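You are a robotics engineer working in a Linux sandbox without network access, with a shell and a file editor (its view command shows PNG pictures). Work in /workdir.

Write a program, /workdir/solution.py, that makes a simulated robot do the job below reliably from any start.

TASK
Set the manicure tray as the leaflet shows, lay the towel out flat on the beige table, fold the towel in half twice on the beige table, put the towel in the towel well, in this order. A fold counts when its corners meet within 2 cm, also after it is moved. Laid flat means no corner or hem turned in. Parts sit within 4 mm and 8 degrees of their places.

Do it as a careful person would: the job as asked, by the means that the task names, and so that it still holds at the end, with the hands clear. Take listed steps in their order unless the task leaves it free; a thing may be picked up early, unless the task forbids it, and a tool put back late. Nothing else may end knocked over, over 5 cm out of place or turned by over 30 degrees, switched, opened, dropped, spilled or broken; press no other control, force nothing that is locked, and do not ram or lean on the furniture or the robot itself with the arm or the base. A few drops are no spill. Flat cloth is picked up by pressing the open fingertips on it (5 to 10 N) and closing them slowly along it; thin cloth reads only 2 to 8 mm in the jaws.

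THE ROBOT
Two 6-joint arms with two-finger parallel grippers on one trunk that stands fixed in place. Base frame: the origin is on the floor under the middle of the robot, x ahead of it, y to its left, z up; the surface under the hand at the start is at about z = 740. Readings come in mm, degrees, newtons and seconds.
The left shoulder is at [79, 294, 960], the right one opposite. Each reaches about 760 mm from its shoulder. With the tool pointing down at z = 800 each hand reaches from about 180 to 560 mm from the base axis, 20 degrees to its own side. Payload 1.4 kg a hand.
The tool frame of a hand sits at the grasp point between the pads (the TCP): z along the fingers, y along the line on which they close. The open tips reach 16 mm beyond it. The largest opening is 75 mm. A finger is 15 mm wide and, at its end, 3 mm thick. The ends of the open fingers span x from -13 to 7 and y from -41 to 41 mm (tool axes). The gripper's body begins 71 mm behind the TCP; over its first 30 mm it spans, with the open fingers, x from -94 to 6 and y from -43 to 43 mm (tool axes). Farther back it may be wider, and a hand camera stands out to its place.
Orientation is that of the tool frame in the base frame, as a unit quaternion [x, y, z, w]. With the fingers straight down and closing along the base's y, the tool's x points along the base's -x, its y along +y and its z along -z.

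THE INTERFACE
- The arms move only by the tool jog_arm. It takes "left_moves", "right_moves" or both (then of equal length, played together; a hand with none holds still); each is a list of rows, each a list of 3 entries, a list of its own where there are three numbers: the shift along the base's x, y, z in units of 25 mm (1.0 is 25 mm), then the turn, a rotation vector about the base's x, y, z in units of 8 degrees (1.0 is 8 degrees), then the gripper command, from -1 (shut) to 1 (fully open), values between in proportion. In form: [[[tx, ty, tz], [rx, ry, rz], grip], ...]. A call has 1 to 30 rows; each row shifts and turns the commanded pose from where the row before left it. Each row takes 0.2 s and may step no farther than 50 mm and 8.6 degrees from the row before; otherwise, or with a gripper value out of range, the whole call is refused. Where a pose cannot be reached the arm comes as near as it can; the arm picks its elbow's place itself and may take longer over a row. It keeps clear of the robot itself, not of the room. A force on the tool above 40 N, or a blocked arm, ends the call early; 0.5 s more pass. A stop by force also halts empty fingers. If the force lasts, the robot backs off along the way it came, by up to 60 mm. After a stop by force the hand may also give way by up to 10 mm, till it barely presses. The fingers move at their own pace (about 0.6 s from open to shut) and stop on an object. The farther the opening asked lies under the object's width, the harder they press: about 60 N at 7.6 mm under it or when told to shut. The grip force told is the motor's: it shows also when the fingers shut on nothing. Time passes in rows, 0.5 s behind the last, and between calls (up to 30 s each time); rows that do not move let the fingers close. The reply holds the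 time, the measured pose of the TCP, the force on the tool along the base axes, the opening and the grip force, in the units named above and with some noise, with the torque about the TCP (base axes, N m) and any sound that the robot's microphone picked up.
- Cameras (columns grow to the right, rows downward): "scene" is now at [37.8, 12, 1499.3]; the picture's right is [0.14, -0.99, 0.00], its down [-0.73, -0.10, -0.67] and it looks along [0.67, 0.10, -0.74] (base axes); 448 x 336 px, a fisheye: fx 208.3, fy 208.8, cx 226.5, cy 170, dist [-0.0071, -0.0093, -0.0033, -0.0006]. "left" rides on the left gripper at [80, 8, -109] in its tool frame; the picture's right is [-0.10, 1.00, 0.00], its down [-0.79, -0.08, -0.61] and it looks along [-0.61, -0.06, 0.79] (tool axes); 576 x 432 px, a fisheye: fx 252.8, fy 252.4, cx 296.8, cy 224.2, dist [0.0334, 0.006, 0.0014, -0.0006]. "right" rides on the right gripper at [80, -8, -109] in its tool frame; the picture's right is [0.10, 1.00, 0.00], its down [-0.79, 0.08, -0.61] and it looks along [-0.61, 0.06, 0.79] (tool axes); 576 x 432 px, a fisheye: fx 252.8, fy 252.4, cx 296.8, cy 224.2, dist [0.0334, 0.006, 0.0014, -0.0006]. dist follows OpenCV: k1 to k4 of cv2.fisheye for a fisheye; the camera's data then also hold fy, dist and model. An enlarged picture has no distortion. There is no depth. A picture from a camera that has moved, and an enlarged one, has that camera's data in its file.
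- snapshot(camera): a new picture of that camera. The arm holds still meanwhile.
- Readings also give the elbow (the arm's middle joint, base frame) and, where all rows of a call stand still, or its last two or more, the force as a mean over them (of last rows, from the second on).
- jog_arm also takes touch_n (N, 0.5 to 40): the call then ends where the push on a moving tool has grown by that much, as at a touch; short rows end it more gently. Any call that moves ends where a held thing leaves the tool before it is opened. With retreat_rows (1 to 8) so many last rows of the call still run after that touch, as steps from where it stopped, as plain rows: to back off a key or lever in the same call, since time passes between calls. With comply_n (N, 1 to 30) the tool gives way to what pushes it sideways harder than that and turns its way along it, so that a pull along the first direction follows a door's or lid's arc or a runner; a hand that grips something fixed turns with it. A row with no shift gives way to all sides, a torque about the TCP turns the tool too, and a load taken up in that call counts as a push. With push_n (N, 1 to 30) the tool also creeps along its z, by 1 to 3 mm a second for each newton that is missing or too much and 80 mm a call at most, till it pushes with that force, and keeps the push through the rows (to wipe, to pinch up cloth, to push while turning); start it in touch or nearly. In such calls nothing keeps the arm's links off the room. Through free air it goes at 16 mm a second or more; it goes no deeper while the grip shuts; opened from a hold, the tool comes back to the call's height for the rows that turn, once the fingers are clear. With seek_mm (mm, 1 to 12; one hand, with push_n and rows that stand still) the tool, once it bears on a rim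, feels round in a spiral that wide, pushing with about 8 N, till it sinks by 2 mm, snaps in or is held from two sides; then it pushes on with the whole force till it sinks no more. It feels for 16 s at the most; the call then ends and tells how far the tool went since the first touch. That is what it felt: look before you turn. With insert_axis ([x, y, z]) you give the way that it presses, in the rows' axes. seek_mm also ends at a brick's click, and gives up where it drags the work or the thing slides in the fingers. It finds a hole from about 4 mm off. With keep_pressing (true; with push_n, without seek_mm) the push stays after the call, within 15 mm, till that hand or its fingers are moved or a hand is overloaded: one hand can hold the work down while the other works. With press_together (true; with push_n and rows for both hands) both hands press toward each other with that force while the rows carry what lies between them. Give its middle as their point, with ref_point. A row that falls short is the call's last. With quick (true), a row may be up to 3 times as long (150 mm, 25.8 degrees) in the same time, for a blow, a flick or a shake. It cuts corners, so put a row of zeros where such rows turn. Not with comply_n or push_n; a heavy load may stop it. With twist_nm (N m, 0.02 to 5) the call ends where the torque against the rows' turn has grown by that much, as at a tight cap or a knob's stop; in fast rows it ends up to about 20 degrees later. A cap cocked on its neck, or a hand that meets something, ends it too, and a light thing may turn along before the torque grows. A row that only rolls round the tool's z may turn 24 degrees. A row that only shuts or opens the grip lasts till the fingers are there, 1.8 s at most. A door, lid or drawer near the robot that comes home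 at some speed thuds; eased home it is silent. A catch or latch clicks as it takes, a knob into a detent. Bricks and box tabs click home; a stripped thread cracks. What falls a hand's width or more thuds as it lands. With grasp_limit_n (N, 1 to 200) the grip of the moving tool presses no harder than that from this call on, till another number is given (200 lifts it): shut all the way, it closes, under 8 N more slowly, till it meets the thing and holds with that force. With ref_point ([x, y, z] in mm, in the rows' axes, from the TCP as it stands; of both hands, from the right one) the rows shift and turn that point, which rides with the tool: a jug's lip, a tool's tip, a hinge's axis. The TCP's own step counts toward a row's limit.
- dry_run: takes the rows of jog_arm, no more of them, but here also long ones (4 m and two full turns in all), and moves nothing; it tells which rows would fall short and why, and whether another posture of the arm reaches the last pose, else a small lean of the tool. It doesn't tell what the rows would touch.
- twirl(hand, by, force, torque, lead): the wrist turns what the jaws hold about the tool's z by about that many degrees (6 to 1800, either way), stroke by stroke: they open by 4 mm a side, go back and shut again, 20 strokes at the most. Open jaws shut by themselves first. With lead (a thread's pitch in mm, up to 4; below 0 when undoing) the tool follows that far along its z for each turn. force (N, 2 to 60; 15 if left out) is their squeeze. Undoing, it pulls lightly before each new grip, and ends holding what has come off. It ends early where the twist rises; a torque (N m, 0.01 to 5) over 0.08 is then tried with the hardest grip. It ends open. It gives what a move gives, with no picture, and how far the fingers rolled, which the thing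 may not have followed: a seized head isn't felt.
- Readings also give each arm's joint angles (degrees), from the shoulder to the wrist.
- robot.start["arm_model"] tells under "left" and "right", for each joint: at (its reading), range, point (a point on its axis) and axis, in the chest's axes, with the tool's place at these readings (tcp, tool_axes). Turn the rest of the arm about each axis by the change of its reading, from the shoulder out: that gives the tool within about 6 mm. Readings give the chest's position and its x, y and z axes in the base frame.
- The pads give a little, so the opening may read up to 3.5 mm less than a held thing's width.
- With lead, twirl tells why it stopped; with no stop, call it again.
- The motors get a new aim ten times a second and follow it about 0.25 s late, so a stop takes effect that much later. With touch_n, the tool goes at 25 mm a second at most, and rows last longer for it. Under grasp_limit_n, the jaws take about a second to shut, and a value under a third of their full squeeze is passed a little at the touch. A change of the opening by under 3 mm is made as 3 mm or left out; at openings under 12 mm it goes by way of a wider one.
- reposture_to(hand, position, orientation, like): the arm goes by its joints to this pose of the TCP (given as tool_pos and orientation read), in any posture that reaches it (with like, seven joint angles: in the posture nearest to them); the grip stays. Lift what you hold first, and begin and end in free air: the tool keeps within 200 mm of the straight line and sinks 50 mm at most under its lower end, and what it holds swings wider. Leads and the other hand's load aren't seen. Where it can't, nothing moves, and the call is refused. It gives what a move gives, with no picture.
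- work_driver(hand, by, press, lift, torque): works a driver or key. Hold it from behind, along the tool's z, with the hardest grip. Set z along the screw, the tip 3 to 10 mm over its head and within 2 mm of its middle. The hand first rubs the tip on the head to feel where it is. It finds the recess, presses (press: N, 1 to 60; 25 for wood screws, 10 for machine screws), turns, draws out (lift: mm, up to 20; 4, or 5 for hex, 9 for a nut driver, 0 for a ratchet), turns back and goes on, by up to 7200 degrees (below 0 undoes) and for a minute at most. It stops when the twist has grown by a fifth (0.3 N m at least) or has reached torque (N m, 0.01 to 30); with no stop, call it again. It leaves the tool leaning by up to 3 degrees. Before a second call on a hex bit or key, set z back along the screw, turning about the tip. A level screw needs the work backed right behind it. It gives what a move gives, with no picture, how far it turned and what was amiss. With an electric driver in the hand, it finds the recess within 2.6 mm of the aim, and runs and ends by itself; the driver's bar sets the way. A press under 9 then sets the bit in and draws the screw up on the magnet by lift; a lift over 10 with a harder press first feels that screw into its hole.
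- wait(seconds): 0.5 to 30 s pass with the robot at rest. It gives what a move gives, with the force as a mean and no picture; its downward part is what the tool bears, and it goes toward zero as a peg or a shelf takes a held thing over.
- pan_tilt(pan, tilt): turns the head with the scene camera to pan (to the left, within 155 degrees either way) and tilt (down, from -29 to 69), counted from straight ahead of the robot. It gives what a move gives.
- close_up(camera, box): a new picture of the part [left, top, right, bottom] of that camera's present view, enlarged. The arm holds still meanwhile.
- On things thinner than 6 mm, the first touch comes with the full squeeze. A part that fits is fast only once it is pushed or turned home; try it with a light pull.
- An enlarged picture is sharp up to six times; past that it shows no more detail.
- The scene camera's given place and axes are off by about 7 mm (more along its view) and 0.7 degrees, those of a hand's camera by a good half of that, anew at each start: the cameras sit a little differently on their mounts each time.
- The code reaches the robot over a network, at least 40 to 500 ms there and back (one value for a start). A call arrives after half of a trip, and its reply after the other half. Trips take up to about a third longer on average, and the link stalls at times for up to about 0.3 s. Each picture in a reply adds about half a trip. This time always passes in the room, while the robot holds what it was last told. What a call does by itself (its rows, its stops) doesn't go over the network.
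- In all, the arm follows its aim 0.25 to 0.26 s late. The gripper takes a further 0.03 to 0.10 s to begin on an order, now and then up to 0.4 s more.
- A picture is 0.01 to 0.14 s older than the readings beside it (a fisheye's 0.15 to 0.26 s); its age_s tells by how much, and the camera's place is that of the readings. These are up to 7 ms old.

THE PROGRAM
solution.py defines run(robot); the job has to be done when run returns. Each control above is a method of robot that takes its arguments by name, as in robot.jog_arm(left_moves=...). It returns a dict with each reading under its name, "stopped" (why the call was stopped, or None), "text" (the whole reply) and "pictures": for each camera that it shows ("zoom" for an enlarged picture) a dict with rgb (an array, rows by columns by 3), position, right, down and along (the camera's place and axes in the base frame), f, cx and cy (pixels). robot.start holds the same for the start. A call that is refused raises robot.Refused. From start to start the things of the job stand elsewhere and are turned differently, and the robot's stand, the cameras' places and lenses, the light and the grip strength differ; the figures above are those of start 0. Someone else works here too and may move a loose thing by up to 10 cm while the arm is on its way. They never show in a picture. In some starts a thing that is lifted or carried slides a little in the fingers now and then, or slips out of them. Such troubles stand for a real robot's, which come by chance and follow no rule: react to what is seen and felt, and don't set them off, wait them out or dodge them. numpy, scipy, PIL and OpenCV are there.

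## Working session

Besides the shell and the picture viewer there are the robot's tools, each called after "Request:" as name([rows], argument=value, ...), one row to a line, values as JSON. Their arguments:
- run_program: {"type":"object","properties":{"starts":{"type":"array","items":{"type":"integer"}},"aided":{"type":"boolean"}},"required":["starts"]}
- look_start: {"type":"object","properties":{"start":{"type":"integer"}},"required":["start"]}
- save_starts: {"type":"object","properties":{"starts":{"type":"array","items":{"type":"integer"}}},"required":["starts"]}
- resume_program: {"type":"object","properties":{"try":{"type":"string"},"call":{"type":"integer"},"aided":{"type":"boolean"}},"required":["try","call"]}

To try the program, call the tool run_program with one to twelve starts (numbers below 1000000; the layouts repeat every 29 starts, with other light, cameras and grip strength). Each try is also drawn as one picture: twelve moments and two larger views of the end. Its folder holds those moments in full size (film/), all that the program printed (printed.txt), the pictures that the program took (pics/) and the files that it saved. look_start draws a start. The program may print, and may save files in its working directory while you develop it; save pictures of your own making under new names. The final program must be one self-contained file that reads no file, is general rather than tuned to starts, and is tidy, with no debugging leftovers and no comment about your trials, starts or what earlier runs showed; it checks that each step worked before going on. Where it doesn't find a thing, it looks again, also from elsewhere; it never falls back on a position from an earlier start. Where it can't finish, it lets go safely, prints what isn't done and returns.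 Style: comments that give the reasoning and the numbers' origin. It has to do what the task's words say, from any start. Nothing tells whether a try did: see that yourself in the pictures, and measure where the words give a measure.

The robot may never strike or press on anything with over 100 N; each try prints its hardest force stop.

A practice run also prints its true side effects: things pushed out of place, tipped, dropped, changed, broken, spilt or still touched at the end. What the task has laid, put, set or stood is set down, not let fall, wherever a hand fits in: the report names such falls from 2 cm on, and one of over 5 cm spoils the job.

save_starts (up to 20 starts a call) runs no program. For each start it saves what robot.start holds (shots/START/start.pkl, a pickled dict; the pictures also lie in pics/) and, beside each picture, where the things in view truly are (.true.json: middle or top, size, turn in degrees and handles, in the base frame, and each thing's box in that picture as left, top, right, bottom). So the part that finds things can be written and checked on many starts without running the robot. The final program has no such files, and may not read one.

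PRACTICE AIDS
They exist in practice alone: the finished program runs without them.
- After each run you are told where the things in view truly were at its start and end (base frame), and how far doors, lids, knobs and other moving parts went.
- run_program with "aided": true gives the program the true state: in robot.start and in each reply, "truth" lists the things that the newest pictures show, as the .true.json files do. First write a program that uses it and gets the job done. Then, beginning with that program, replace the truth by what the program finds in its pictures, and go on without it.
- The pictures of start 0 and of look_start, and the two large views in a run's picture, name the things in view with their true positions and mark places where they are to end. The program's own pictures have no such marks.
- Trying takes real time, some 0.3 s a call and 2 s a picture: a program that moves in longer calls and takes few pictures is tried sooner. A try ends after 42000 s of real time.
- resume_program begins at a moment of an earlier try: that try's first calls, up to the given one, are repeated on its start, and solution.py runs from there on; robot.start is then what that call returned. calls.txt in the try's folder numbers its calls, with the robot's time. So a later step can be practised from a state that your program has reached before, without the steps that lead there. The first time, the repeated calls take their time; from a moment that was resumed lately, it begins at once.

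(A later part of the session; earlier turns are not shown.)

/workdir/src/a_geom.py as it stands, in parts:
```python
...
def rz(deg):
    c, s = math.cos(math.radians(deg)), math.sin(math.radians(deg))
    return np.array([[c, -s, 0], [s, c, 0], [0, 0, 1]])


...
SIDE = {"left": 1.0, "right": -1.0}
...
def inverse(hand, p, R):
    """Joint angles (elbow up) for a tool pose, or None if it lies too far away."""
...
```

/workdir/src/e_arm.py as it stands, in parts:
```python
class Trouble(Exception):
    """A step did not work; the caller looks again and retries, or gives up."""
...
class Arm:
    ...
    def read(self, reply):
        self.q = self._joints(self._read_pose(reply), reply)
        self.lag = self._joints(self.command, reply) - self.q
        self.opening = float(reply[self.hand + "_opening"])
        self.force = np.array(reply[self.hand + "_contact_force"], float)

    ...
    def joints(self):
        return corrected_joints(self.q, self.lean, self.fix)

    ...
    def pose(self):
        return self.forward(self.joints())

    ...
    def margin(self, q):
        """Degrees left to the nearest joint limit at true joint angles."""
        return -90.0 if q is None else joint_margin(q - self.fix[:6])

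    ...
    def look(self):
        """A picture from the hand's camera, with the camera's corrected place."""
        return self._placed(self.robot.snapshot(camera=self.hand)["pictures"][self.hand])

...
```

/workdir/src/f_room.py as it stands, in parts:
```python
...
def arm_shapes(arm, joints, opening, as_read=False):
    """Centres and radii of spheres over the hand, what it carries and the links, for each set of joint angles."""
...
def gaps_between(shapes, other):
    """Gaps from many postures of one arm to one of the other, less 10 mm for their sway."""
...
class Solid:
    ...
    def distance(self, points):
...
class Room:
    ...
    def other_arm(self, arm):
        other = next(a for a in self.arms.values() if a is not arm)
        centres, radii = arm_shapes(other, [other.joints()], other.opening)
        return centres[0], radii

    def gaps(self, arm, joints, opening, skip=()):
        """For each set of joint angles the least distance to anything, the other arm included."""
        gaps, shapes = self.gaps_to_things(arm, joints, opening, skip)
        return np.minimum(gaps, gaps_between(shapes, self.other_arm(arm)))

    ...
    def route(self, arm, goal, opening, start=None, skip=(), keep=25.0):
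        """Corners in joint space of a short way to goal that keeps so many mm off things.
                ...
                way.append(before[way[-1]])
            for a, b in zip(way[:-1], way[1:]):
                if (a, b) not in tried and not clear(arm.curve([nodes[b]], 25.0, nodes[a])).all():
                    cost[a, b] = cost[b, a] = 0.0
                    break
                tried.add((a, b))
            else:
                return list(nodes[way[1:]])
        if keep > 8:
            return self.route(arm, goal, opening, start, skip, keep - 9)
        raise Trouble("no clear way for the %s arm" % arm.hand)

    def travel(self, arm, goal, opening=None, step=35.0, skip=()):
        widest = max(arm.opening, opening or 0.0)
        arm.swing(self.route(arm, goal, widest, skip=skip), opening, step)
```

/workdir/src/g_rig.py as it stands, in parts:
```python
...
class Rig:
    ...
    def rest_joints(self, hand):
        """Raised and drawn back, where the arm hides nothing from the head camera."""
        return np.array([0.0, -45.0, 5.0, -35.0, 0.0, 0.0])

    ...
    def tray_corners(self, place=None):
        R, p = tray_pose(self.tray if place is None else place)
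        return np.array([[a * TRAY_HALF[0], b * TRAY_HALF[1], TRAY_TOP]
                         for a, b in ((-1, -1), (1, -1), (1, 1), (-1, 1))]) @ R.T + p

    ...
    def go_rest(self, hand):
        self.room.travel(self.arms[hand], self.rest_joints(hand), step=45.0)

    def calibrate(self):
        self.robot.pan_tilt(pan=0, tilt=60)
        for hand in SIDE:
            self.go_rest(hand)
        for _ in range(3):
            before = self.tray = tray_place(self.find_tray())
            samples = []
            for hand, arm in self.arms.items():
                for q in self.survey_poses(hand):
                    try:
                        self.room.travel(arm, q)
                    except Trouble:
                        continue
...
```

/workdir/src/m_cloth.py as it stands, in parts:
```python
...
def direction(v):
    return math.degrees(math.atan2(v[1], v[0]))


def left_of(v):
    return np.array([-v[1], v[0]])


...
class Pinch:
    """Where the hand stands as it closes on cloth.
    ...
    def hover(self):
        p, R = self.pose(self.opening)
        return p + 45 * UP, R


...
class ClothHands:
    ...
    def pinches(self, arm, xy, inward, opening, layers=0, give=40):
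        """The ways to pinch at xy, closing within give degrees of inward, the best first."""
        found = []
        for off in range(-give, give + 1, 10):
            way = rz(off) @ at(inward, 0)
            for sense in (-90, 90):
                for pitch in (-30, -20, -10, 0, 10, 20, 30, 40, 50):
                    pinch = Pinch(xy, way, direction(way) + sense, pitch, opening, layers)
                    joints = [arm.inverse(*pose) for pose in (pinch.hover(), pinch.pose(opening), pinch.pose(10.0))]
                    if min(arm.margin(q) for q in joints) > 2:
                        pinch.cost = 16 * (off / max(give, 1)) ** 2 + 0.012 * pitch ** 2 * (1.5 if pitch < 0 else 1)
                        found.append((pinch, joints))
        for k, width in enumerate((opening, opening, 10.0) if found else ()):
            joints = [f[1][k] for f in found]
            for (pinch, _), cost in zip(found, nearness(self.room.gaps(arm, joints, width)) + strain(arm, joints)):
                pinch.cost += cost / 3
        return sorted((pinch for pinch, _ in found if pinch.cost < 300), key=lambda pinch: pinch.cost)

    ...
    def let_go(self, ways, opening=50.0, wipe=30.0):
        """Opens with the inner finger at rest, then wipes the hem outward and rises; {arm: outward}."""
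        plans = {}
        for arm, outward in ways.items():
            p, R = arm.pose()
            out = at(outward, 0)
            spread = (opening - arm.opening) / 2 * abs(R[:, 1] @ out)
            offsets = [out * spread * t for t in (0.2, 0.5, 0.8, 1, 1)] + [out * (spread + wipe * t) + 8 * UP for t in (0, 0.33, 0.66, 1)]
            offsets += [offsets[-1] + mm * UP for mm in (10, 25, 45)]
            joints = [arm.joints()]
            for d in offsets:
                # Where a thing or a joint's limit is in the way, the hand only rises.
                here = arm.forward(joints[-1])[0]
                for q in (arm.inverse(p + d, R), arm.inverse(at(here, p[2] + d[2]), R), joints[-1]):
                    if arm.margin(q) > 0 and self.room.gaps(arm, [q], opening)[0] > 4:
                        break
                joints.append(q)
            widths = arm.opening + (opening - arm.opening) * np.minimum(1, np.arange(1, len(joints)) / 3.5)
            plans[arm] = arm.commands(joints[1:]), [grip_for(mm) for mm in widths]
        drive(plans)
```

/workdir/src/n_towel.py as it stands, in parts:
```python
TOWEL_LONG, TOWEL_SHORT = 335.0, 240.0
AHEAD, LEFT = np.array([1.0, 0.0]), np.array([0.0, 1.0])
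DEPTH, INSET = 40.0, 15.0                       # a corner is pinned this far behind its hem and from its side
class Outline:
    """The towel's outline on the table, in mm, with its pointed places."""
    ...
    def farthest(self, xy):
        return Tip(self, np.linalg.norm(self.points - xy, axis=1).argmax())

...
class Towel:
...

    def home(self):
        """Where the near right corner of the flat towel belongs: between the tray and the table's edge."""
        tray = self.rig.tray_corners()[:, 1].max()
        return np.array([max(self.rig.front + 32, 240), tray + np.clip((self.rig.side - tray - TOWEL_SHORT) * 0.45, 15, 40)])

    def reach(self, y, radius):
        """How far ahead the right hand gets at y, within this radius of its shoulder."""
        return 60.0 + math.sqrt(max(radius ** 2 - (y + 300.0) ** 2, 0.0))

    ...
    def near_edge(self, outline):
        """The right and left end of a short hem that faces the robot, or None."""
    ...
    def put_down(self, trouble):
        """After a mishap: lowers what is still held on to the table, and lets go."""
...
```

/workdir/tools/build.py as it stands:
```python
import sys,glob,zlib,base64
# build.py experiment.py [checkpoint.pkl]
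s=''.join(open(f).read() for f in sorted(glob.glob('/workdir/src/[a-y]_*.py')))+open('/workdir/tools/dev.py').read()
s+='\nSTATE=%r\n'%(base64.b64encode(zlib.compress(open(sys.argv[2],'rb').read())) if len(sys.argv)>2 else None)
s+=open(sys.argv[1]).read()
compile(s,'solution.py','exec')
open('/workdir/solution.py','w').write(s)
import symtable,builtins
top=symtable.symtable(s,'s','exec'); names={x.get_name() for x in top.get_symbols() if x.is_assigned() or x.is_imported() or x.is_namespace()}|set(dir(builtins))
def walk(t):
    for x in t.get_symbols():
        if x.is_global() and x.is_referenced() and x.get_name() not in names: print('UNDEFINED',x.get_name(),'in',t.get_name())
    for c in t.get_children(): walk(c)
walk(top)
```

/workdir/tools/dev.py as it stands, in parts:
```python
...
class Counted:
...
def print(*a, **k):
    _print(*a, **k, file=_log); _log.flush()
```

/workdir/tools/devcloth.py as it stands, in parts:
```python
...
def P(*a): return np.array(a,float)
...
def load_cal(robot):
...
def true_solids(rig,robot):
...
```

```bash
cd /workdir && cat exp16.py tools/dev.py tools/devcloth.py tools/mock.py b.sh st.sh tools/ck.py tools/common.py; cat /tmp/e2.py
```

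```text
def run(robot):
    robot=Counted(robot); rig=load_cal(robot); T=Towel(rig); H=T.hands; a,b=T.left,T.right
    true_solids(rig,robot); h=T.home(); print('home',h,rig.front,rig.side); spy(robot,T)
    look=T.look
    def limited():
        o=look()
        if robot.t>t0+330 and not T.is_flat(o): raise SystemExit
        return o
    t0=robot.t; T.look=limited
    try:
        o=T.spread(); T.look=look; folds(robot,rig,T,o)
    except Trouble as e: print('TROUBLE',e)
    except SystemExit: pass
def folds(robot,rig,T,o):
    H=T.hands; a,b=T.left,T.right; dep=DEPTH
    span=T.take_edge(*T.near_edge(o)); hang=335-dep
    H.carry(T.lift(),22); T.carry_edge(span,[(0,hang+25)],24,settle=True)
    T.carry_edge(span,[(25,hang-10),(195,hang-172),(dep+50,45)],14,down=True)
    for arm in (b,a): handpic(arm,'fold '+arm.hand,120)
    c=corners(robot,rig); print('before',c.astype(int).tolist()); lo=np.argsort(c[:,2])[:2]; r,l=sorted(c[lo,:2].tolist(),key=lambda p:p[1]); r,l=np.array(r),np.array(l)
    e=unit(l-r); n=-left_of(e)
    H.carry({b:[at(r+dep*n+15*e,754)],a:[at(l+dep*n-15*e,754)]},step=10,last={b:closing_along(n),a:closing_along(n)})
    H.let_go({b:-n,a:-n}); T.last='fold1'
    o=T.look(); mid,n,(L,W)=o.rectangle(); e=left_of(n); d2=dep+4
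    H.take(a,mid+(W/2-d2)*e,-e,d2+14,2,10)
    p=lambda s,z: at(mid+s*e,z)
    H.carry({a:[p(W/2-d2-8,790),p(0,740+W/2-d2+8),p(-W/2+d2+20,790),p(-W/2+d2,760)]},step=12,last={a:closing_along(e)}); handpic(a,'fold2',120)
    H.let_go({a:-e}); T.last='fold2'
    o=T.look(); mid,n,(L,W)=o.rectangle(); e=left_of(n); d4=dep+10
    H.take(a,mid+(-W/2+d4)*e,e,d4+12,4,10)
    H.carry({a:[p(-W/2+d4+10,800),p(-W/2+d4+60,890)]},step=12); handpic(a,'hang',120); print(corners(robot,rig).astype(int).tolist(),a.opening)
    H.carry({a:[p(-W/2+d4+60,840),p(-W/2+d4,765)]},step=12,last={a:closing_along(e)}); H.let_go({a:-e},60); T.last='moved'; T.look()


# ---- development only
import pickle, base64, sys
np.set_printoptions(precision=1, suppress=True, linewidth=170)
class Counted:
    def __init__(s, robot, n=0):
        s._r = robot; s.n = n; s.start = robot.start; s.Refused = robot.Refused; s.truth = {}; s.t=0
        s._note(robot.start)
    def _note(s, r):
        for t in (r.get('truth') or []): s.truth[t['name']] = t
        s.t = r.get('time_s', s.t)
    def __getattr__(s, name):
        if name.startswith('_'): raise AttributeError(name)
        def f(**kw):
            s.n += 1
            r = getattr(s._r, name)(**kw); s._note(r); s.last = r
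            return r
        return f
class _P(pickle.Pickler):
    def persistent_id(s, o): return 'robot' if isinstance(o, Counted) else None
    def reducer_override(s, o):
        if type(o).__module__ not in ('builtins', 'numpy') and not isinstance(o, type) and type(o).__name__ in globals() and hasattr(o, '__dict__'):
            return (str, ('',)) if False else NotImplemented
        return NotImplemented
def flat(o, memo):
    if isinstance(o, Counted): return ('@robot',)
    if id(o) in memo: return ('@ref', id(o))
    if type(o).__name__ in globals() and hasattr(o, '__dict__'):
        memo[id(o)] = o
        return ('@obj', type(o).__name__, id(o), {k: flat(v, memo) for k, v in o.__dict__.items()})
    if isinstance(o, dict): return {k: flat(v, memo) for k, v in o.items()}
    if isinstance(o, list): return [flat(v, memo) for v in o]
    if isinstance(o, tuple): return ('@tup', [flat(v, memo) for v in o])
    return o
def unflat(o, robot, memo):
    if isinstance(o, tuple):
        if o[0] == '@robot': return robot
        if o[0] == '@ref': return memo[o[1]]
        if o[0] == '@tup': return tuple(unflat(v, robot, memo) for v in o[1])
        x = object.__new__(globals()[o[1]]); memo[o[2]] = x
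        for k, v in o[3].items(): x.__dict__[k] = unflat(v, robot, memo)
        return x
    if isinstance(o, dict): return {k: unflat(v, robot, memo) for k, v in o.items()}
    if isinstance(o, list): return [unflat(v, robot, memo) for v in o]
    return o
def checkpoint(robot, name, obj):
    pickle.dump((robot.n, flat(obj, {})), open('ck_%s.pkl' % name, 'wb'))
def restore(robot):
    import zlib
    n, o = pickle.loads(zlib.decompress(base64.b64decode(STATE)))
    robot.n = n
    return unflat(o, robot, {})
_log = open('log.txt', 'w')
_print = print
def print(*a, **k):
    _print(*a, **k, file=_log); _log.flush()
def show(robot,rig,tag,zoom=True):
    rig.overview(); t=robot.truth['towel']; c=np.array(t['own_corners'])
    if zoom:
        m=np.array(t['centre'],float); rig.close_view(m+np.array([[-200,-200,0],[200,200,0],[-200,200,0],[200,-200,0]]))
    print(tag,'call',robot.n,'t',robot.t,c.astype(int).tolist(),'open',t['lies_open'],'top',t['top_z'],'sides',np.linalg.norm(c-np.roll(c,-1,0),axis=1).astype(int))
    return np.array([mine(rig,robot,p) for p in c])
def mine(rig,robot,p):
    t=robot.truth['manicure tray']; return rz(rig.tray[2]-t['yaw'])@(np.array(p,float)-[t['centre'][0],t['centre'][1],0])+[rig.tray[0],rig.tray[1],0]
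def P(*a): return np.array(a,float)
def pinch(a,xy,R,opening=38,force=5,z=757):
    g=np.r_[xy[:2],z+40]; g0=opening/37.5-1
    a.through([(g+[0,0,50],R),(g,R)],grip=g0); a.settle(g,R,mm=2,tries=2)
    a.through([(np.r_[g[:2],z],R)],step=8,still=1)
    base=a.q+a.lag; d=a.pressing([0,0,-force])
    a._send([base+d*.5,base+d,base+d]+[base+d]*10,[g0]*3+list(np.linspace(g0,-1,8))+[-1,-1]); print('pinch',a.pose()[0],a.force,a.opening)
def load_cal(robot):
    rig=Rig(robot)
    for l,r,fix,head,tray in CALS:
        if np.linalg.norm(np.r_[l,r]-np.r_[robot.start['left_tool_pos'],robot.start['right_tool_pos']])<3:
            for a,f in zip(rig.arms.values(),fix): a.set_fix(np.array(f))
            rig.head_fix=tuple(np.array(h) for h in head); robot.pan_tilt(pan=0,tilt=60)
            for h in SIDE: rig.go_rest(h)
            rig.overview(); rig.set_tray(np.array(tray)); rig.find_table(); return rig
    rig.calibrate(); checkpoint(robot,'cal',rig)
    pickle.dump((robot.start['left_tool_pos'],robot.start['right_tool_pos'],[a.fix for a in rig.arms.values()],rig.head_fix,rig.tray),open('cal.pkl','wb'))
    return rig
_n=[0]
def seen(robot,T,tag,o=None):
    o=o or T.look(); t=robot.truth['towel']; c=np.array([mine(T.rig,robot,p) for p in t['own_corners']])
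    print(tag,'call',robot.n,'t',int(robot.t),c.astype(int).tolist(),'open',t['lies_open'],'top',t['top_z'],'sides',np.linalg.norm(c-np.roll(c,-1,0),axis=1).astype(int),'area',int(o.area/100))
    im=T.plan.rgb.copy(); px=lambda p: tuple(T.plan.to_px(p).round().astype(int).tolist())
    for t in o.tips(): cv2.line(im,px(t.xy-4*t.inward),px(t.xy-16*t.inward),(0,255,0) if t.crisp else (255,255,0),2)
    for k,p in enumerate(c): cv2.circle(im,px(p),3+3*k,(255,0,0),1)
    im=np.ascontiguousarray(im.transpose(1,0,2)[::-1,::-1]); im=cv2.resize(im,None,fx=.7,fy=.7,interpolation=cv2.INTER_AREA); cv2.putText(im,tag,(3,14),0,.5,(255,255,255),1)
    _n[0]+=1; cv2.imwrite('t%02d.png'%_n[0],im[...,::-1]); pickle.dump((T.plan.rgb,T.plan.low,o.points,c),open('t%02d.pkl'%_n[0],'wb'))
    return o,c
def corners(robot,rig): return np.array([mine(rig,robot,p) for p in robot.truth['towel']['own_corners']])
def rescue(T,e):
    print(' TROUBLE',e)
    for a in (T.left,T.right):
        p,R=a.pose()
        if p[2]<1150:
            a.jaws(40)
            try: a.through([(p+40*UP,R)])
            except Trouble: pass
def true_solids(rig,robot):
    for n,t in robot.truth.items():
        if n in ('manicure tray','towel','beige table','towel well') or 'centre' not in t: continue
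        c=mine(rig,robot,t['centre']); s=np.array(t['size'])/2
        if t.get('tilt',0)>5: s[:]=s.max()
        rig.room.solids[n]=Solid(c,rz(t['yaw']),s)
    R,p=tray_pose(rig.tray)
    for n,h in dict(lotion=99,cleanser=84,block=85,file=110,cup=42,jar=44,pot=36,pusher=112).items():
        x,y,r,_=HOLES[n]; rig.room.solids['set '+n]=Solid(p+R@[x,y,6+h/2],R,[r+2,r+2,h/2],True)
def film(rig,tag):
    v=rig.overview(); im=cv2.resize(v.rgb[90:336,60:300],None,fx=1.5,fy=1.5,interpolation=cv2.INTER_CUBIC); cv2.putText(im,tag,(3,14),0,.5,(255,255,255),1)
    _n[0]+=1; cv2.imwrite('t%02d.png'%_n[0],im[...,::-1])
def fences(a,b): m=at((a[:2]+b[:2])/2,0); return (m,unit(at(a[:2]-b[:2],0))),(m,unit(at(b[:2]-a[:2],0)))
def handpic(a,tag,size=60):
    v=a.look(); p,R=a.pose(); z=a.look_closely(v,p+R[:,2]*14+np.array([[size,0,0],[-size,0,0],[0,size,0],[0,-size,0]]),0)
    im=cv2.resize(z.rgb,(380,380),interpolation=cv2.INTER_AREA); cv2.putText(im,tag,(3,14),0,.5,(255,255,255),1)
    _n[0]+=1; cv2.imwrite('t%02d.png'%_n[0],im[...,::-1])

def spy(robot,T,pics=True):
    look=T.look; H=T.hands; pinch=H.pinch; k=[0]
    def look2():
        o=look(); seen(robot,T,str(getattr(T,'last',None)),o); print('   rect',o.rectangle()[2],[(int(t.angle),t.crisp*1) for t in o.tips()]); k[0]+=1; checkpoint(robot,'%d'%robot.n,T.rig); return o
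    def pinch2(a,p,*args):
        w=pinch(a,p,*args); print(' pinch',a.hand,p.xy,'L',p.layers,'op',p.opening,'cost %.0f yaw %.0f tilt %.0f'%(p.cost,direction(p.R[:,1])-90,math.degrees(math.acos(min(1,-p.R[2,2])))),'->',w)
        if pics and p.layers: handpic(a,'%s L%d %.1f'%(a.hand,p.layers,w))
        return w
    T.look=look2; H.pinch=pinch2
# kinematic stand-in for smoke tests: python tools/mock.py START
import sys,os,pickle,runpy,numpy as np
exec(open('/workdir/tools/common.py').read())
class Mock:
    class Refused(Exception): pass
    def __init__(s,n):
        s.start=pickle.load(open(f'/workdir/shots/{n}/start.pkl','rb')); s.start['truth']=list(truth(n).values()); s.t=0
        s.pose={h:(np.array(s.start[h+'_tool_pos']),Rotation.from_quat(s.start[h+'_orientation']).as_matrix()) for h in SIDE}; s.op={h:75. for h in SIDE}
    def rep(s):
        r=dict(s.start); r['time_s']=s.t
        for h in SIDE: r[h+'_tool_pos']=s.pose[h][0].tolist(); r[h+'_orientation']=Rotation.from_matrix(s.pose[h][1]).as_quat().tolist(); r[h+'_opening']=max(5.5,s.op[h])
        return r
    def jog_arm(s,**k):
        for h in SIDE:
            rows=k.get(h+'_moves') or []; assert len(rows)<=30
            for t,w,g in rows:
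                assert np.linalg.norm(t)<=2 and np.linalg.norm(w)*8<=8.6 and -1<=g<=1
                p,R=s.pose[h]; s.pose[h]=(p+25*np.array(t),rot(np.radians(8*np.array(w)))@R); s.op[h]=(g+1)*37.5
        s.t+=.5+.2*max(len(k.get(h+'_moves') or []) for h in SIDE); return s.rep()
    def snapshot(s,camera): return dict(pictures={camera:s.start['pictures'][camera]})
    def close_up(s,camera,box):
        pic=s.start['pictures'][camera]; v=View(pic); m=[(box[0]+box[2])/2,(box[1]+box[3])/2]; z=v.rays(np.array(m)); x=unit(np.cross(v.R[:,1],z)); y=np.cross(z,x)
        f=224/math.tan((box[2]-box[0])/2/v.f[0]); u,w=np.meshgrid(np.arange(448)-223.5,np.arange(448)-223.5)
        rgb=cv2.remap(v.rgb,v.project(v.p+u[...,None]*x+w[...,None]*y+f*z).astype(np.float32),None,cv2.INTER_CUBIC)
        return dict(pictures={'zoom':dict(rgb=rgb,position=v.p,right=x,down=y,along=z,f=f,cx=223.5,cy=223.5)})
    def __getattr__(s,n): return lambda **k: s.rep()
os.makedirs('/tmp/mock',exist_ok=True); os.chdir('/tmp/mock')
try: runpy.run_path('/workdir/solution.py')['run'](Mock(int(sys.argv[1])))
finally: print(open('log.txt').read()[-int(os.environ.get('N',2500)):])
#!/bin/bash
cd /workdir; python - > /tmp/cals.py <<'E'
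import glob,pickle,numpy as np
L=lambda x: x.tolist() if isinstance(x,np.ndarray) else [L(y) for y in x] if isinstance(x,(list,tuple)) else x
d={f.split('start')[1].split('/')[0]:L(pickle.load(open(f,'rb'))) for f in sorted(glob.glob('runs/*/cal.pkl'))}
print('CALS=%r'%list(d.values()))
E
cat /tmp/cals.py tools/devcloth.py $1 > /tmp/e.py; python tools/build.py /tmp/e.py $2
#!/bin/bash
# st.sh [cols] [scale] [glob]: logs and own pictures of the latest batch
cd /workdir; n=$(ls runs | tail -1 | cut -c1-3); date; for d in runs/${n}_*; do echo "== $d"; grep -v '^DBG calib' $d/log.txt | cut -c1-${W:-220} | tail -${L:-40}; tail -3 $d/printed.txt; done; python tools/mont.py v/m.png ${1:-6} ${2:-0.7} $(ls runs/${n}_*/${3:-t*}.png)
exec(open('/workdir/tools/common.py').read())
_d=open('/workdir/tools/dev.py').read(); exec(_d[:_d.index('_log = open')])
def ck(path):
    n,o=pickle.load(open(path,'rb')); return unflat(o,None,{})
def blockers(rig,arm,q,op=50,lim=45):
    c,r=arm_shapes(arm,[q],op); c=c[0]; out={n:(round((s.distance(c)-r).min()),int((s.distance(c)-r).argmin())) for n,s in rig.room.solids.items() if (s.distance(c)-r).min()<lim}
    g=gaps_between((c[None],r),rig.room.other_arm(arm))[0]
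    if g<lim: out['arm']=round(g)
    return out
import sys,pickle,json,glob,os
for f in sorted(glob.glob('/workdir/src/[a-y]_*.py')): exec(compile(open(f).read(),f,'exec'))
np.set_printoptions(precision=2,suppress=True,linewidth=170)
from PIL import Image
def loadpic(png):
    d=json.load(open(png[:-4]+'.json')); d['rgb']=np.array(Image.open(png).convert('RGB')); return d
def save(name,img): Image.fromarray(np.ascontiguousarray(img).astype(np.uint8)).save('/workdir/v/'+name+'.png')
def truth(s):
    th={}
    for c in ['scene','left','right']:
        for t in json.load(open(f'/workdir/shots/{s%29}/pics/000_{c}.true.json'))['things']: th[t['name']]=t
    return th
def montage(ims,nc):
    h=max(i.shape[0] for i in ims); w=max(i.shape[1] for i in ims)
    W=np.zeros((h*((len(ims)+nc-1)//nc),w*nc,3),np.uint8)
    for k,i in enumerate(ims): W[h*(k//nc):h*(k//nc)+i.shape[0],w*(k%nc):w*(k%nc)+i.shape[1]]=i if i.ndim==3 else i[...,None]
    return W
def run(robot):
    robot=Counted(robot); rig=load_cal(robot); T=Towel(rig); H=T.hands; true_solids(rig,robot); spy(robot,T,False); h=T.home(); T.last=None
    T.draw_out(T.look())
    box=[h+[0,0],h+[335,0],h+[335,240],h+[0,240],h]; o=Outline(np.vstack([np.linspace(p,q,int(np.linalg.norm(p-q)),endpoint=False) for p,q in zip(box[:-1],box[1:])]))
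    print(T.is_flat(o)); e=T.near_edge(o)
    for f,args in ((T.lay_diagonal,(e[0],o.farthest(h))),(T.turn_over,e),(T.lay_toward,e)):
        try: f(*args); print('ok',robot.t)
        except Trouble as t: T.put_down(t)
        T.look()
```

```bash
cd /workdir && cat > /tmp/e3.py <<'E'
def run(robot):
    robot=Counted(robot); rig=load_cal(robot); T=Towel(rig); H=T.hands; true_solids(rig,robot); h=T.home(); T.last=None
    box=[h+[0,0],h+[335,0],h+[335,240],h+[0,240],h]; o=Outline(np.vstack([np.linspace(p,q,int(np.linalg.norm(p-q)),endpoint=False) for p,q in zip(box[:-1],box[1:])]))
    e=T.near_edge(o); tip=e[0]; print(h,tip.xy,tip.inward,rig.side,rig.front)
    w=H.pinches(T.right,tip.xy+28*tip.inward,left_of(tip.inward),48.0,0,70); print(len(w),[(int(p.cost),int(direction(p.R[:,1]))) for p in w[:5]])
    w=H.pinches(T.right,tip.xy+[40,15],AHEAD,54.0,1,30); print(len(w),[(int(p.cost),int(direction(p.R[:,1]))) for p in w[:5]])
E
./b.sh /tmp/e3.py; for s in 0 2 7 25 27; do python tools/mock.py $s 2>&1 | tail -4; done
```

```text
[246.  164.3] [246.  164.3] [0.7 0.7] 524.0 214.0
20 [(6, 155), (7, 165), (10, 175), (12, -175), (13, 165)]
18 [(2, 180), (5, 180), (6, 170), (7, -170), (9, -170)]

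[240.  152.4] [240.  152.4] [0.7 0.7] 450.0 196.0
28 [(2, 145), (3, 155), (5, 165), (6, 155), (7, 175)]
17 [(1, 180), (3, 170), (4, 180), (4, -170), (6, 170)]

[240.  248.8] [240.  248.8] [0.7 0.7] 526.0 194.0
9 [(15, 165), (18, 175), (22, 165), (25, 155), (27, 175)]
12 [(11, 180), (14, -170), (15, 170), (21, -160), (24, 170)]

[300.  183.9] [300.  183.9] [0.7 0.7] 484.0 268.0
26 [(10, 135), (11, 145), (12, 125), (12, 155), (13, 165)]
19 [(5, 180), (6, -170), (8, 170), (10, 180), (12, -160)]

[304. 310.] [304. 310.] [0.7 0.7] 600.0 272.0
4 [(38, 155), (40, 145), (41, 165), (49, 175)]
0 []
```

```bash
cd /workdir && python - <<'E'
import re
s=open('src/n_towel.py').read()
old=s[s.index('    def home(self):'):s.index('    def reach(self')]
new='''    def home(self):
        """Where the near right corner of the flat towel belongs: between the tray and the table's edge."""
        tray, x = self.rig.tray_corners()[:, 1].max(), max(self.rig.front + 28, 240)
        # The right hand pinches on the table up to 650 mm from its shoulder.
        within = math.sqrt(650.0 ** 2 - (x + DEPTH - 60) ** 2) - 300 - INSET
        return np.array([x, tray + np.clip(min((self.rig.side - tray - TOWEL_SHORT) * 0.45, within - tray), 12, 40)])

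'''
s=s.replace(old,new); open('src/n_towel.py','w').write(s)
E
sed -i 's/^    T.draw_out(T.look())/    T.draw_out(T.look()); T.look()/' /tmp/e2.py; ./b.sh /tmp/e2.py; for s in 0 7 27; do echo "== $s"; N=3000 python tools/mock.py $s 2>&1 | grep -v -e '^None' -e 'rect' | cut -c1-150 | tail -22; done
```

```text
== 0
 pinch left [287.7 184.3] L 0 op 48.0 cost 0 yaw 18 tilt 0 -> 5.5
True
 pinch right [261.8 184.1] L 0 op 48.0 cost 7 yaw 65 tilt 20 -> 5.5
 pinch left [557.2 384.5] L 0 op 48.0 cost 1 yaw 45 tilt 10 -> 5.5
ok 84.10000000000001
 pinch left [282.  389.3] L 1 op 54.0 cost 1 yaw -90 tilt 0 -> 5.5
 pinch right [282.  179.3] L 1 op 54.0 cost 4 yaw 90 tilt 10 -> 5.5
ok 141.20000000000002
 pinch left [282.  389.3] L 1 op 54.0 cost 1 yaw -90 tilt 0 -> 5.5
 pinch right [282.  179.3] L 1 op 54.0 cost 4 yaw 90 tilt 10 -> 5.5
ok 200.90000000000006

== 7
  File "/workdir/solution.py", line 1584, in run
    T.look()
    ~~~~~~^^
  File "/workdir/solution.py", line 1570, in look2
  File "/workdir/solution.py", line 1285, in look
    rig.go_rest(hand)
    ~~~~~~~~~~~^^^^^^
  File "/workdir/solution.py", line 977, in go_rest
    self.room.travel(self.arms[hand], self.rest_joints(hand), step=45.0)
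    ~~~~~~~~~~~~~~~~^^^^^^^^^^^^^^^^^^^^^^^^^^^^^^^^^^^^^^^^^^^^^^^^^^^^
  File "/workdir/solution.py", line 777, in travel
    arm.swing(self.route(arm, goal, widest, skip=skip), opening, step)
              ~~~~~~~~~~^^^^^^^^^^^^^^^^^^^^^^^^^^^^^^
  File "/workdir/solution.py", line 772, in route
    return self.route(arm, goal, opening, start, skip, keep - 9)
           ~~~~~~~~~~^^^^^^^^^^^^^^^^^^^^^^^^^^^^^^^^^^^^^^^^^^^
  File "/workdir/solution.py", line 772, in route
    return self.route(arm, goal, opening, start, skip, keep - 9)
           ~~~~~~~~~~^^^^^^^^^^^^^^^^^^^^^^^^^^^^^^^^^^^^^^^^^^^
  File "/workdir/solution.py", line 773, in route
    raise Trouble("no clear way for the %s arm" % arm.hand)
<run_path>.Trouble: no clear way for the left arm
== 27
 pinch left [570.1 282.7] L 0 op 48.0 cost 1 yaw 46 tilt 10 -> 5.5
True
 pinch right [319.8 301.8] L 0 op 48.0 cost 36 yaw 45 tilt 50 -> 5.5
 pinch left [615.2 502.2] L 0 op 48.0 cost 11 yaw 45 tilt 30 -> 5.5
ok 82.3
 pinch left [340. 507.] L 1 op 54.0 cost 4 yaw -80 tilt 10 -> 5.5
Towel: the right hand cannot get at the cloth
 pinch left [340. 507.] L 1 op 54.0 cost 4 yaw -80 tilt 10 -> 5.5
Towel: the right hand cannot get at the cloth
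```

```bash
cd /workdir && cat > /tmp/e3.py <<'E'
def blockers(rig,arm,q,op=50,lim=45):
    c,r=arm_shapes(arm,[q],op); c=c[0]; out={n:(round((s.distance(c)-r).min()),int((s.distance(c)-r).argmin())) for n,s in list(rig.room.solids.items())+[('body%d'%k,b) for k,b in enumerate(rig.room.body)] if (s.distance(c)-r).min()<lim}
    g=gaps_between((c[None],r),rig.room.other_arm(arm))[0]
    if g<lim: out['arm']=round(g)
    return out
def run(robot):
    robot=Counted(robot); rig=load_cal(robot); T=Towel(rig); H=T.hands; true_solids(rig,robot); h=T.home(); T.last=None; print(h)
    box=[h+[0,0],h+[335,0],h+[335,240],h+[0,240],h]; o=Outline(np.vstack([np.linspace(p,q,int(np.linalg.norm(p-q)),endpoint=False) for p,q in zip(box[:-1],box[1:])]))
    e=T.near_edge(o)
    for f,args in ((T.lay_diagonal,(e[0],o.farthest(h))),(T.turn_over,e),(T.lay_toward,e)):
        try: f(*args); print('ok',robot.t)
        except Trouble as t: print(t); T.put_down(t)
        for a in rig.arms.values(): print(a.hand,a.pose()[0],a.joints(),blockers(rig,a,a.joints(),a.opening))
        T.look()
    a=T.right; xy=h+[40,15]
    for pitch in (30,40,45,50,55):
      for off in (-30,0,30):
        way=rz(off)@P(1,0,0); p=Pinch(xy,way,direction(way)+90,pitch,54,1); js=[a.inverse(*q) for q in (p.hover(),p.pose(54),p.pose(10))]
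        print(pitch,off,[round(a.margin(q)) for q in js],[round(rig.room.gaps(a,[q],54)[0]) for q in js if q is not None],js[1] is not None and blockers(rig,a,js[1]))
E
./b.sh /tmp/e3.py; for s in 7 27; do echo "== $s"; N=4000 python tools/mock.py $s 2>&1 | grep -v -e '^  ' | cut -c1-200 | tail -32; done
```

```text
== 7
[240.  248.8]
ok 47.99999999999999
left [625.8 274.  826.7] [ -2.4  63.1 -41.8 -46.   -1.6  -1.3] {'arm': 12}
right [248.2 264.8 822.4] [ 63.   64.1 -40.2 -47.1  17.4 -83. ] {'arm': 12}
ok 107.40000000000002
left [448.8 462.6 829.4] [  5.6  43.    4.8 -47.2  30.7 -84.1] {'wall': (44, 224), 'sill': (21, 223), 'arm': 41}
right [436.  257.1 805.5] [ 55.7  77.4 -61.6 -53.8  16.2  72.3] {'tray': (41, 55), 'arm': 41}
ok 169.10000000000002
left [235.7 467.2 815.8] [ 21.5   4.3  59.9 -70.   16.9 -90.9] {'wall': (10, 224), 'sill': (12, 224), 'body0': (19, 198), 'arm': 45}
right [244.7 256.  812.9] [ 73.6  53.8 -20.8 -70.9  -2.3  13.6] {'body0': (13, 195), 'body1': (21, 231), 'arm': 45}

Traceback (most recent call last):
<run_path>.Trouble: no clear way for the left arm
== 27
[300. 282.]
ok 47.199999999999996
left [682.  307.7 826.1] [  1.1  62.9 -38.4 -63.   -1.5  -1.5] {'arm': 11}
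right [299.5 295.  777.8] [ 70.2  65.7 -25.1 -88.5 -18.1 -40. ] {'body0': (-10, 224), 'body1': (29, 230), 'arm': 11}
the right hand cannot get at the cloth
Towel: the right hand cannot get at the cloth
left [326.3 496.9 806.9] [  29.2   12.4   49.3  -77.8    0.8 -108.6] {'wall': (29, 224), 'sill': (35, 224)}
right [ 250.9 -300.7 1249.9] [ -0.3 -45.9   5.7 -34.5   0.7   0.7] {}
the right hand cannot get at the cloth
Towel: the right hand cannot get at the cloth
left [326.  497.2 807. ] [  29.2   12.4   49.3  -77.8    0.9 -108.6] {'wall': (29, 224), 'sill': (35, 224)}
right [ 259.8 -301.4 1257.1] [  0.3 -44.1   4.3 -35.6  -0.7  -0.7] {}
30 -30 [-90, -90, -90] [] False
30 0 [-90, -90, -90] [] False
30 30 [-90, -90, -90] [] False
40 -30 [-90, -90, -90] [] False
40 0 [0, 2, 8] [59, 28, 21] {'tray': (36, 126)}
40 30 [-90, -90, -1] [8] False
45 -30 [6, 6, 5] [47, 22, 19] {'body1': (36, 230)}
45 0 [10, 10, 14] [58, 22, 19] {'tray': (31, 223)}
45 30 [-90, -90, 5] [-5] False
50 -30 [13, 13, 12] [45, 9, 6] {'body1': (34, 230)}
50 0 [16, 16, 18] [48, 9, 6] {'tray': (27, 223)}
50 30 [-90, -90, 8] [-18] False
55 -30 [18, 18, 17] [40, -5, -7] {'body1': (33, 230)}
55 0 [20, 19, 21] [38, -5, -7] {'tray': (26, 223)}
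55 30 [3, 3, 11] [16, -29, -31] {'tray': (-29, 224)}
```

```bash
cd /workdir && python - <<'E'
s=open('src/f_room.py').read()
old=s[s.index("        if keep > 8:\n"):s.index("    def travel(")]
new='''        if keep < 25:
            raise Trouble("no clear way for the %s arm" % arm.hand)
        first, last = (self.way_out(arm, q, opening, skip) for q in (start, goal))
        return first[1:] + self.route(arm, last[-1], opening, first[-1], skip, 12.0) + last[-2::-1]

    def way_out(self, arm, q, opening, skip):
        """Small steps out of a tight place, each to where the arm is freest."""
        rng, way, gap = np.random.default_rng(0), [q], self.gaps(arm, [q], opening, skip)[0]
        for _ in range(14):
            tries = np.array([t for t in way[-1] + rng.normal(0, 1, (60, 6)) * [1.2, 1.5, 2, 3, 3, 4] if arm.margin(t) > 0] or way[-1:])
            gaps = self.gaps(arm, tries, opening, skip)
            if gap > 50 or gaps.max() <= gap:
                break
            way, gap = way + [tries[gaps.argmax()]], gaps.max()
        return way

'''
s=s.replace(old,new); open('src/f_room.py','w').write(s)
s=open('src/m_cloth.py').read()
s=s.replace("for pitch in (-30, -20, -10, 0, 10, 20, 30, 40, 50):","for pitch in (-30, -20, -10, 0, 10, 20, 30, 38, 44, 49):")
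s=s.replace("self.room.gaps(arm, [q], opening)[0] > 4:","self.room.gaps(arm, [q], opening)[0] > least:")
s=s.replace("            joints = [arm.joints()]\n            for d in offsets:","            joints = [arm.joints()]\n            least = min(self.room.gaps(arm, joints, opening)[0] - 1, 12.0)\n            for d in offsets:")
open('src/m_cloth.py','w').write(s)
E
./b.sh /tmp/e2.py; for s in 7 27 2 25; do echo "== $s"; N=3000 python tools/mock.py $s 2>&1 | grep -v -e '^None' -e 'rect' | cut -c1-150 | tail -12; done
```

```text
== 7
  File "/workdir/solution.py", line 989, in go_rest
    self.room.travel(self.arms[hand], self.rest_joints(hand), step=45.0)
    ~~~~~~~~~~~~~~~~^^^^^^^^^^^^^^^^^^^^^^^^^^^^^^^^^^^^^^^^^^^^^^^^^^^^
  File "/workdir/solution.py", line 789, in travel
    arm.swing(self.route(arm, goal, widest, skip=skip), opening, step)
              ~~~~~~~~~~^^^^^^^^^^^^^^^^^^^^^^^^^^^^^^
  File "/workdir/solution.py", line 774, in route
    return first[1:] + self.route(arm, last[-1], opening, first[-1], skip, 12.0) + last[-2::-1]
                       ~~~~~~~~~~^^^^^^^^^^^^^^^^^^^^^^^^^^^^^^^^^^^^^^^^^^^^^^^
  File "/workdir/solution.py", line 772, in route
    raise Trouble("no clear way for the %s arm" % arm.hand)
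<run_path>.Trouble: no clear way for the left arm
== 27
 pinch left [570.1 282.7] L 0 op 48.0 cost 1 yaw 46 tilt 10 -> 5.5
True
 pinch right [319.8 301.8] L 0 op 48.0 cost 25 yaw 55 tilt 44 -> 5.5
 pinch left [615.2 502.2] L 0 op 48.0 cost 11 yaw 45 tilt 30 -> 5.5
ok 82.3
 pinch left [340. 507.] L 1 op 54.0 cost 4 yaw -80 tilt 10 -> 5.5
 pinch right [340. 297.] L 1 op 54.0 cost 24 yaw 90 tilt 44 -> 5.5
ok 141.80000000000004
 pinch left [340. 507.] L 1 op 54.0 cost 4 yaw -80 tilt 10 -> 5.5
 pinch right [340. 297.] L 1 op 54.0 cost 24 yaw 90 tilt 44 -> 5.5
ok 202.50000000000006

== 2
 pinch left [229.5 197.9] L 0 op 48.0 cost 4 yaw -13 tilt 10 -> 5.5
True
 pinch right [259.8 172.2] L 0 op 48.0 cost 3 yaw 55 tilt 10 -> 5.5
 pinch left [555.2 372.6] L 0 op 48.0 cost 14 yaw 15 tilt 10 -> 5.5
ok 84.5
 pinch left [280.  377.4] L 1 op 54.0 cost 8 yaw -90 tilt 20 -> 5.5
 pinch right [280.  167.4] L 1 op 54.0 cost 12 yaw 90 tilt 30 -> 5.5
ok 142.70000000000002
 pinch left [280.  377.4] L 1 op 54.0 cost 8 yaw -90 tilt 20 -> 5.5
 pinch right [280.  167.4] L 1 op 54.0 cost 12 yaw 90 tilt 30 -> 5.5
ok 201.80000000000004

== 25
 pinch left [393.4 218.8] L 0 op 48.0 cost 0 yaw 16 tilt 0 -> 5.5
True
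 pinch right [315.8 203.7] L 0 op 48.0 cost 11 yaw 45 tilt 30 -> 5.5
 pinch left [611.2 404.1] L 0 op 48.0 cost 13 yaw 45 tilt 30 -> 5.5
ok 81.8
 pinch left [336.  408.9] L 1 op 54.0 cost 8 yaw -90 tilt 20 -> 5.5
 pinch right [336.  198.9] L 1 op 54.0 cost 12 yaw 90 tilt 30 -> 5.5
ok 139.90000000000003
 pinch left [336.  408.9] L 1 op 54.0 cost 8 yaw -90 tilt 20 -> 5.5
 pinch right [336.  198.9] L 1 op 54.0 cost 12 yaw 90 tilt 30 -> 5.5
ok 198.80000000000004
```

```bash
cd /workdir && python - <<'E'
s=open('src/g_rig.py').read()
s=s.replace('''    def calibrate(self):
        self.robot.pan_tilt(pan=0, tilt=60)
        for hand in SIDE:
            self.go_rest(hand)
''','''    def rest_both(self):
        """The right arm goes first, as it may pen the left one in at the wall; else the other way round."""
        try:
            self.go_rest("right")
        except Trouble:
            self.go_rest("left")
            self.go_rest("right")
        self.go_rest("left")

    def calibrate(self):
        self.robot.pan_tilt(pan=0, tilt=60)
        self.rest_both()
''')
s=s.replace('''        self.room.travel(self.arms[hand], self.rest_joints(hand), step=45.0)
''','''        if np.abs(self.arms[hand].joints() - self.rest_joints(hand)).max() > 5:
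            self.room.travel(self.arms[hand], self.rest_joints(hand), step=45.0)
''')
open('src/g_rig.py','w').write(s)
s=open('src/n_towel.py').read()
s=s.replace('''        for hand in SIDE:
            rig.go_rest(hand)
        plan''','''        rig.rest_both()
        plan''')
open('src/n_towel.py','w').write(s)
E
./b.sh /tmp/e2.py; for s in 7; do echo "== $s"; N=3000 python tools/mock.py $s 2>&1 | grep -v -e '^None' -e 'rect' | cut -c1-150 | tail -12; done; ./b.sh exp16.py; N=600 python tools/mock.py 0 2>&1 | tail -3 | cut -c1-200
```

```text
== 7
 pinch left [601.5 248.7] L 0 op 48.0 cost 5 yaw 23 tilt 20 -> 5.5
True
 pinch right [259.8 268.6] L 0 op 48.0 cost 15 yaw 75 tilt 30 -> 5.5
 pinch left [555.2 469. ] L 0 op 48.0 cost 27 yaw 55 tilt 44 -> 5.5
ok 81.6
 pinch left [280.  473.8] L 1 op 54.0 cost 17 yaw 90 tilt 38 -> 5.5
 pinch right [280.  263.8] L 1 op 54.0 cost 23 yaw -260 tilt 38 -> 5.5
ok 141.90000000000003
 pinch left [280.  473.8] L 1 op 54.0 cost 17 yaw 90 tilt 38 -> 5.5
 pinch right [280.  263.8] L 1 op 54.0 cost 23 yaw -260 tilt 38 -> 5.5
ok 202.40000000000003

draw_out call 140 t 369 [[505, 284, 744], [421, 230, 743], [256, 173, 750], [459, 294, 762]] open 0.28 top 810.0 sides [100 174 236  50] area 239
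   rect [282.  126.5] [(24, 0), (134, 0), (93, np.int64(1)), (82, np.int64(1))]
```

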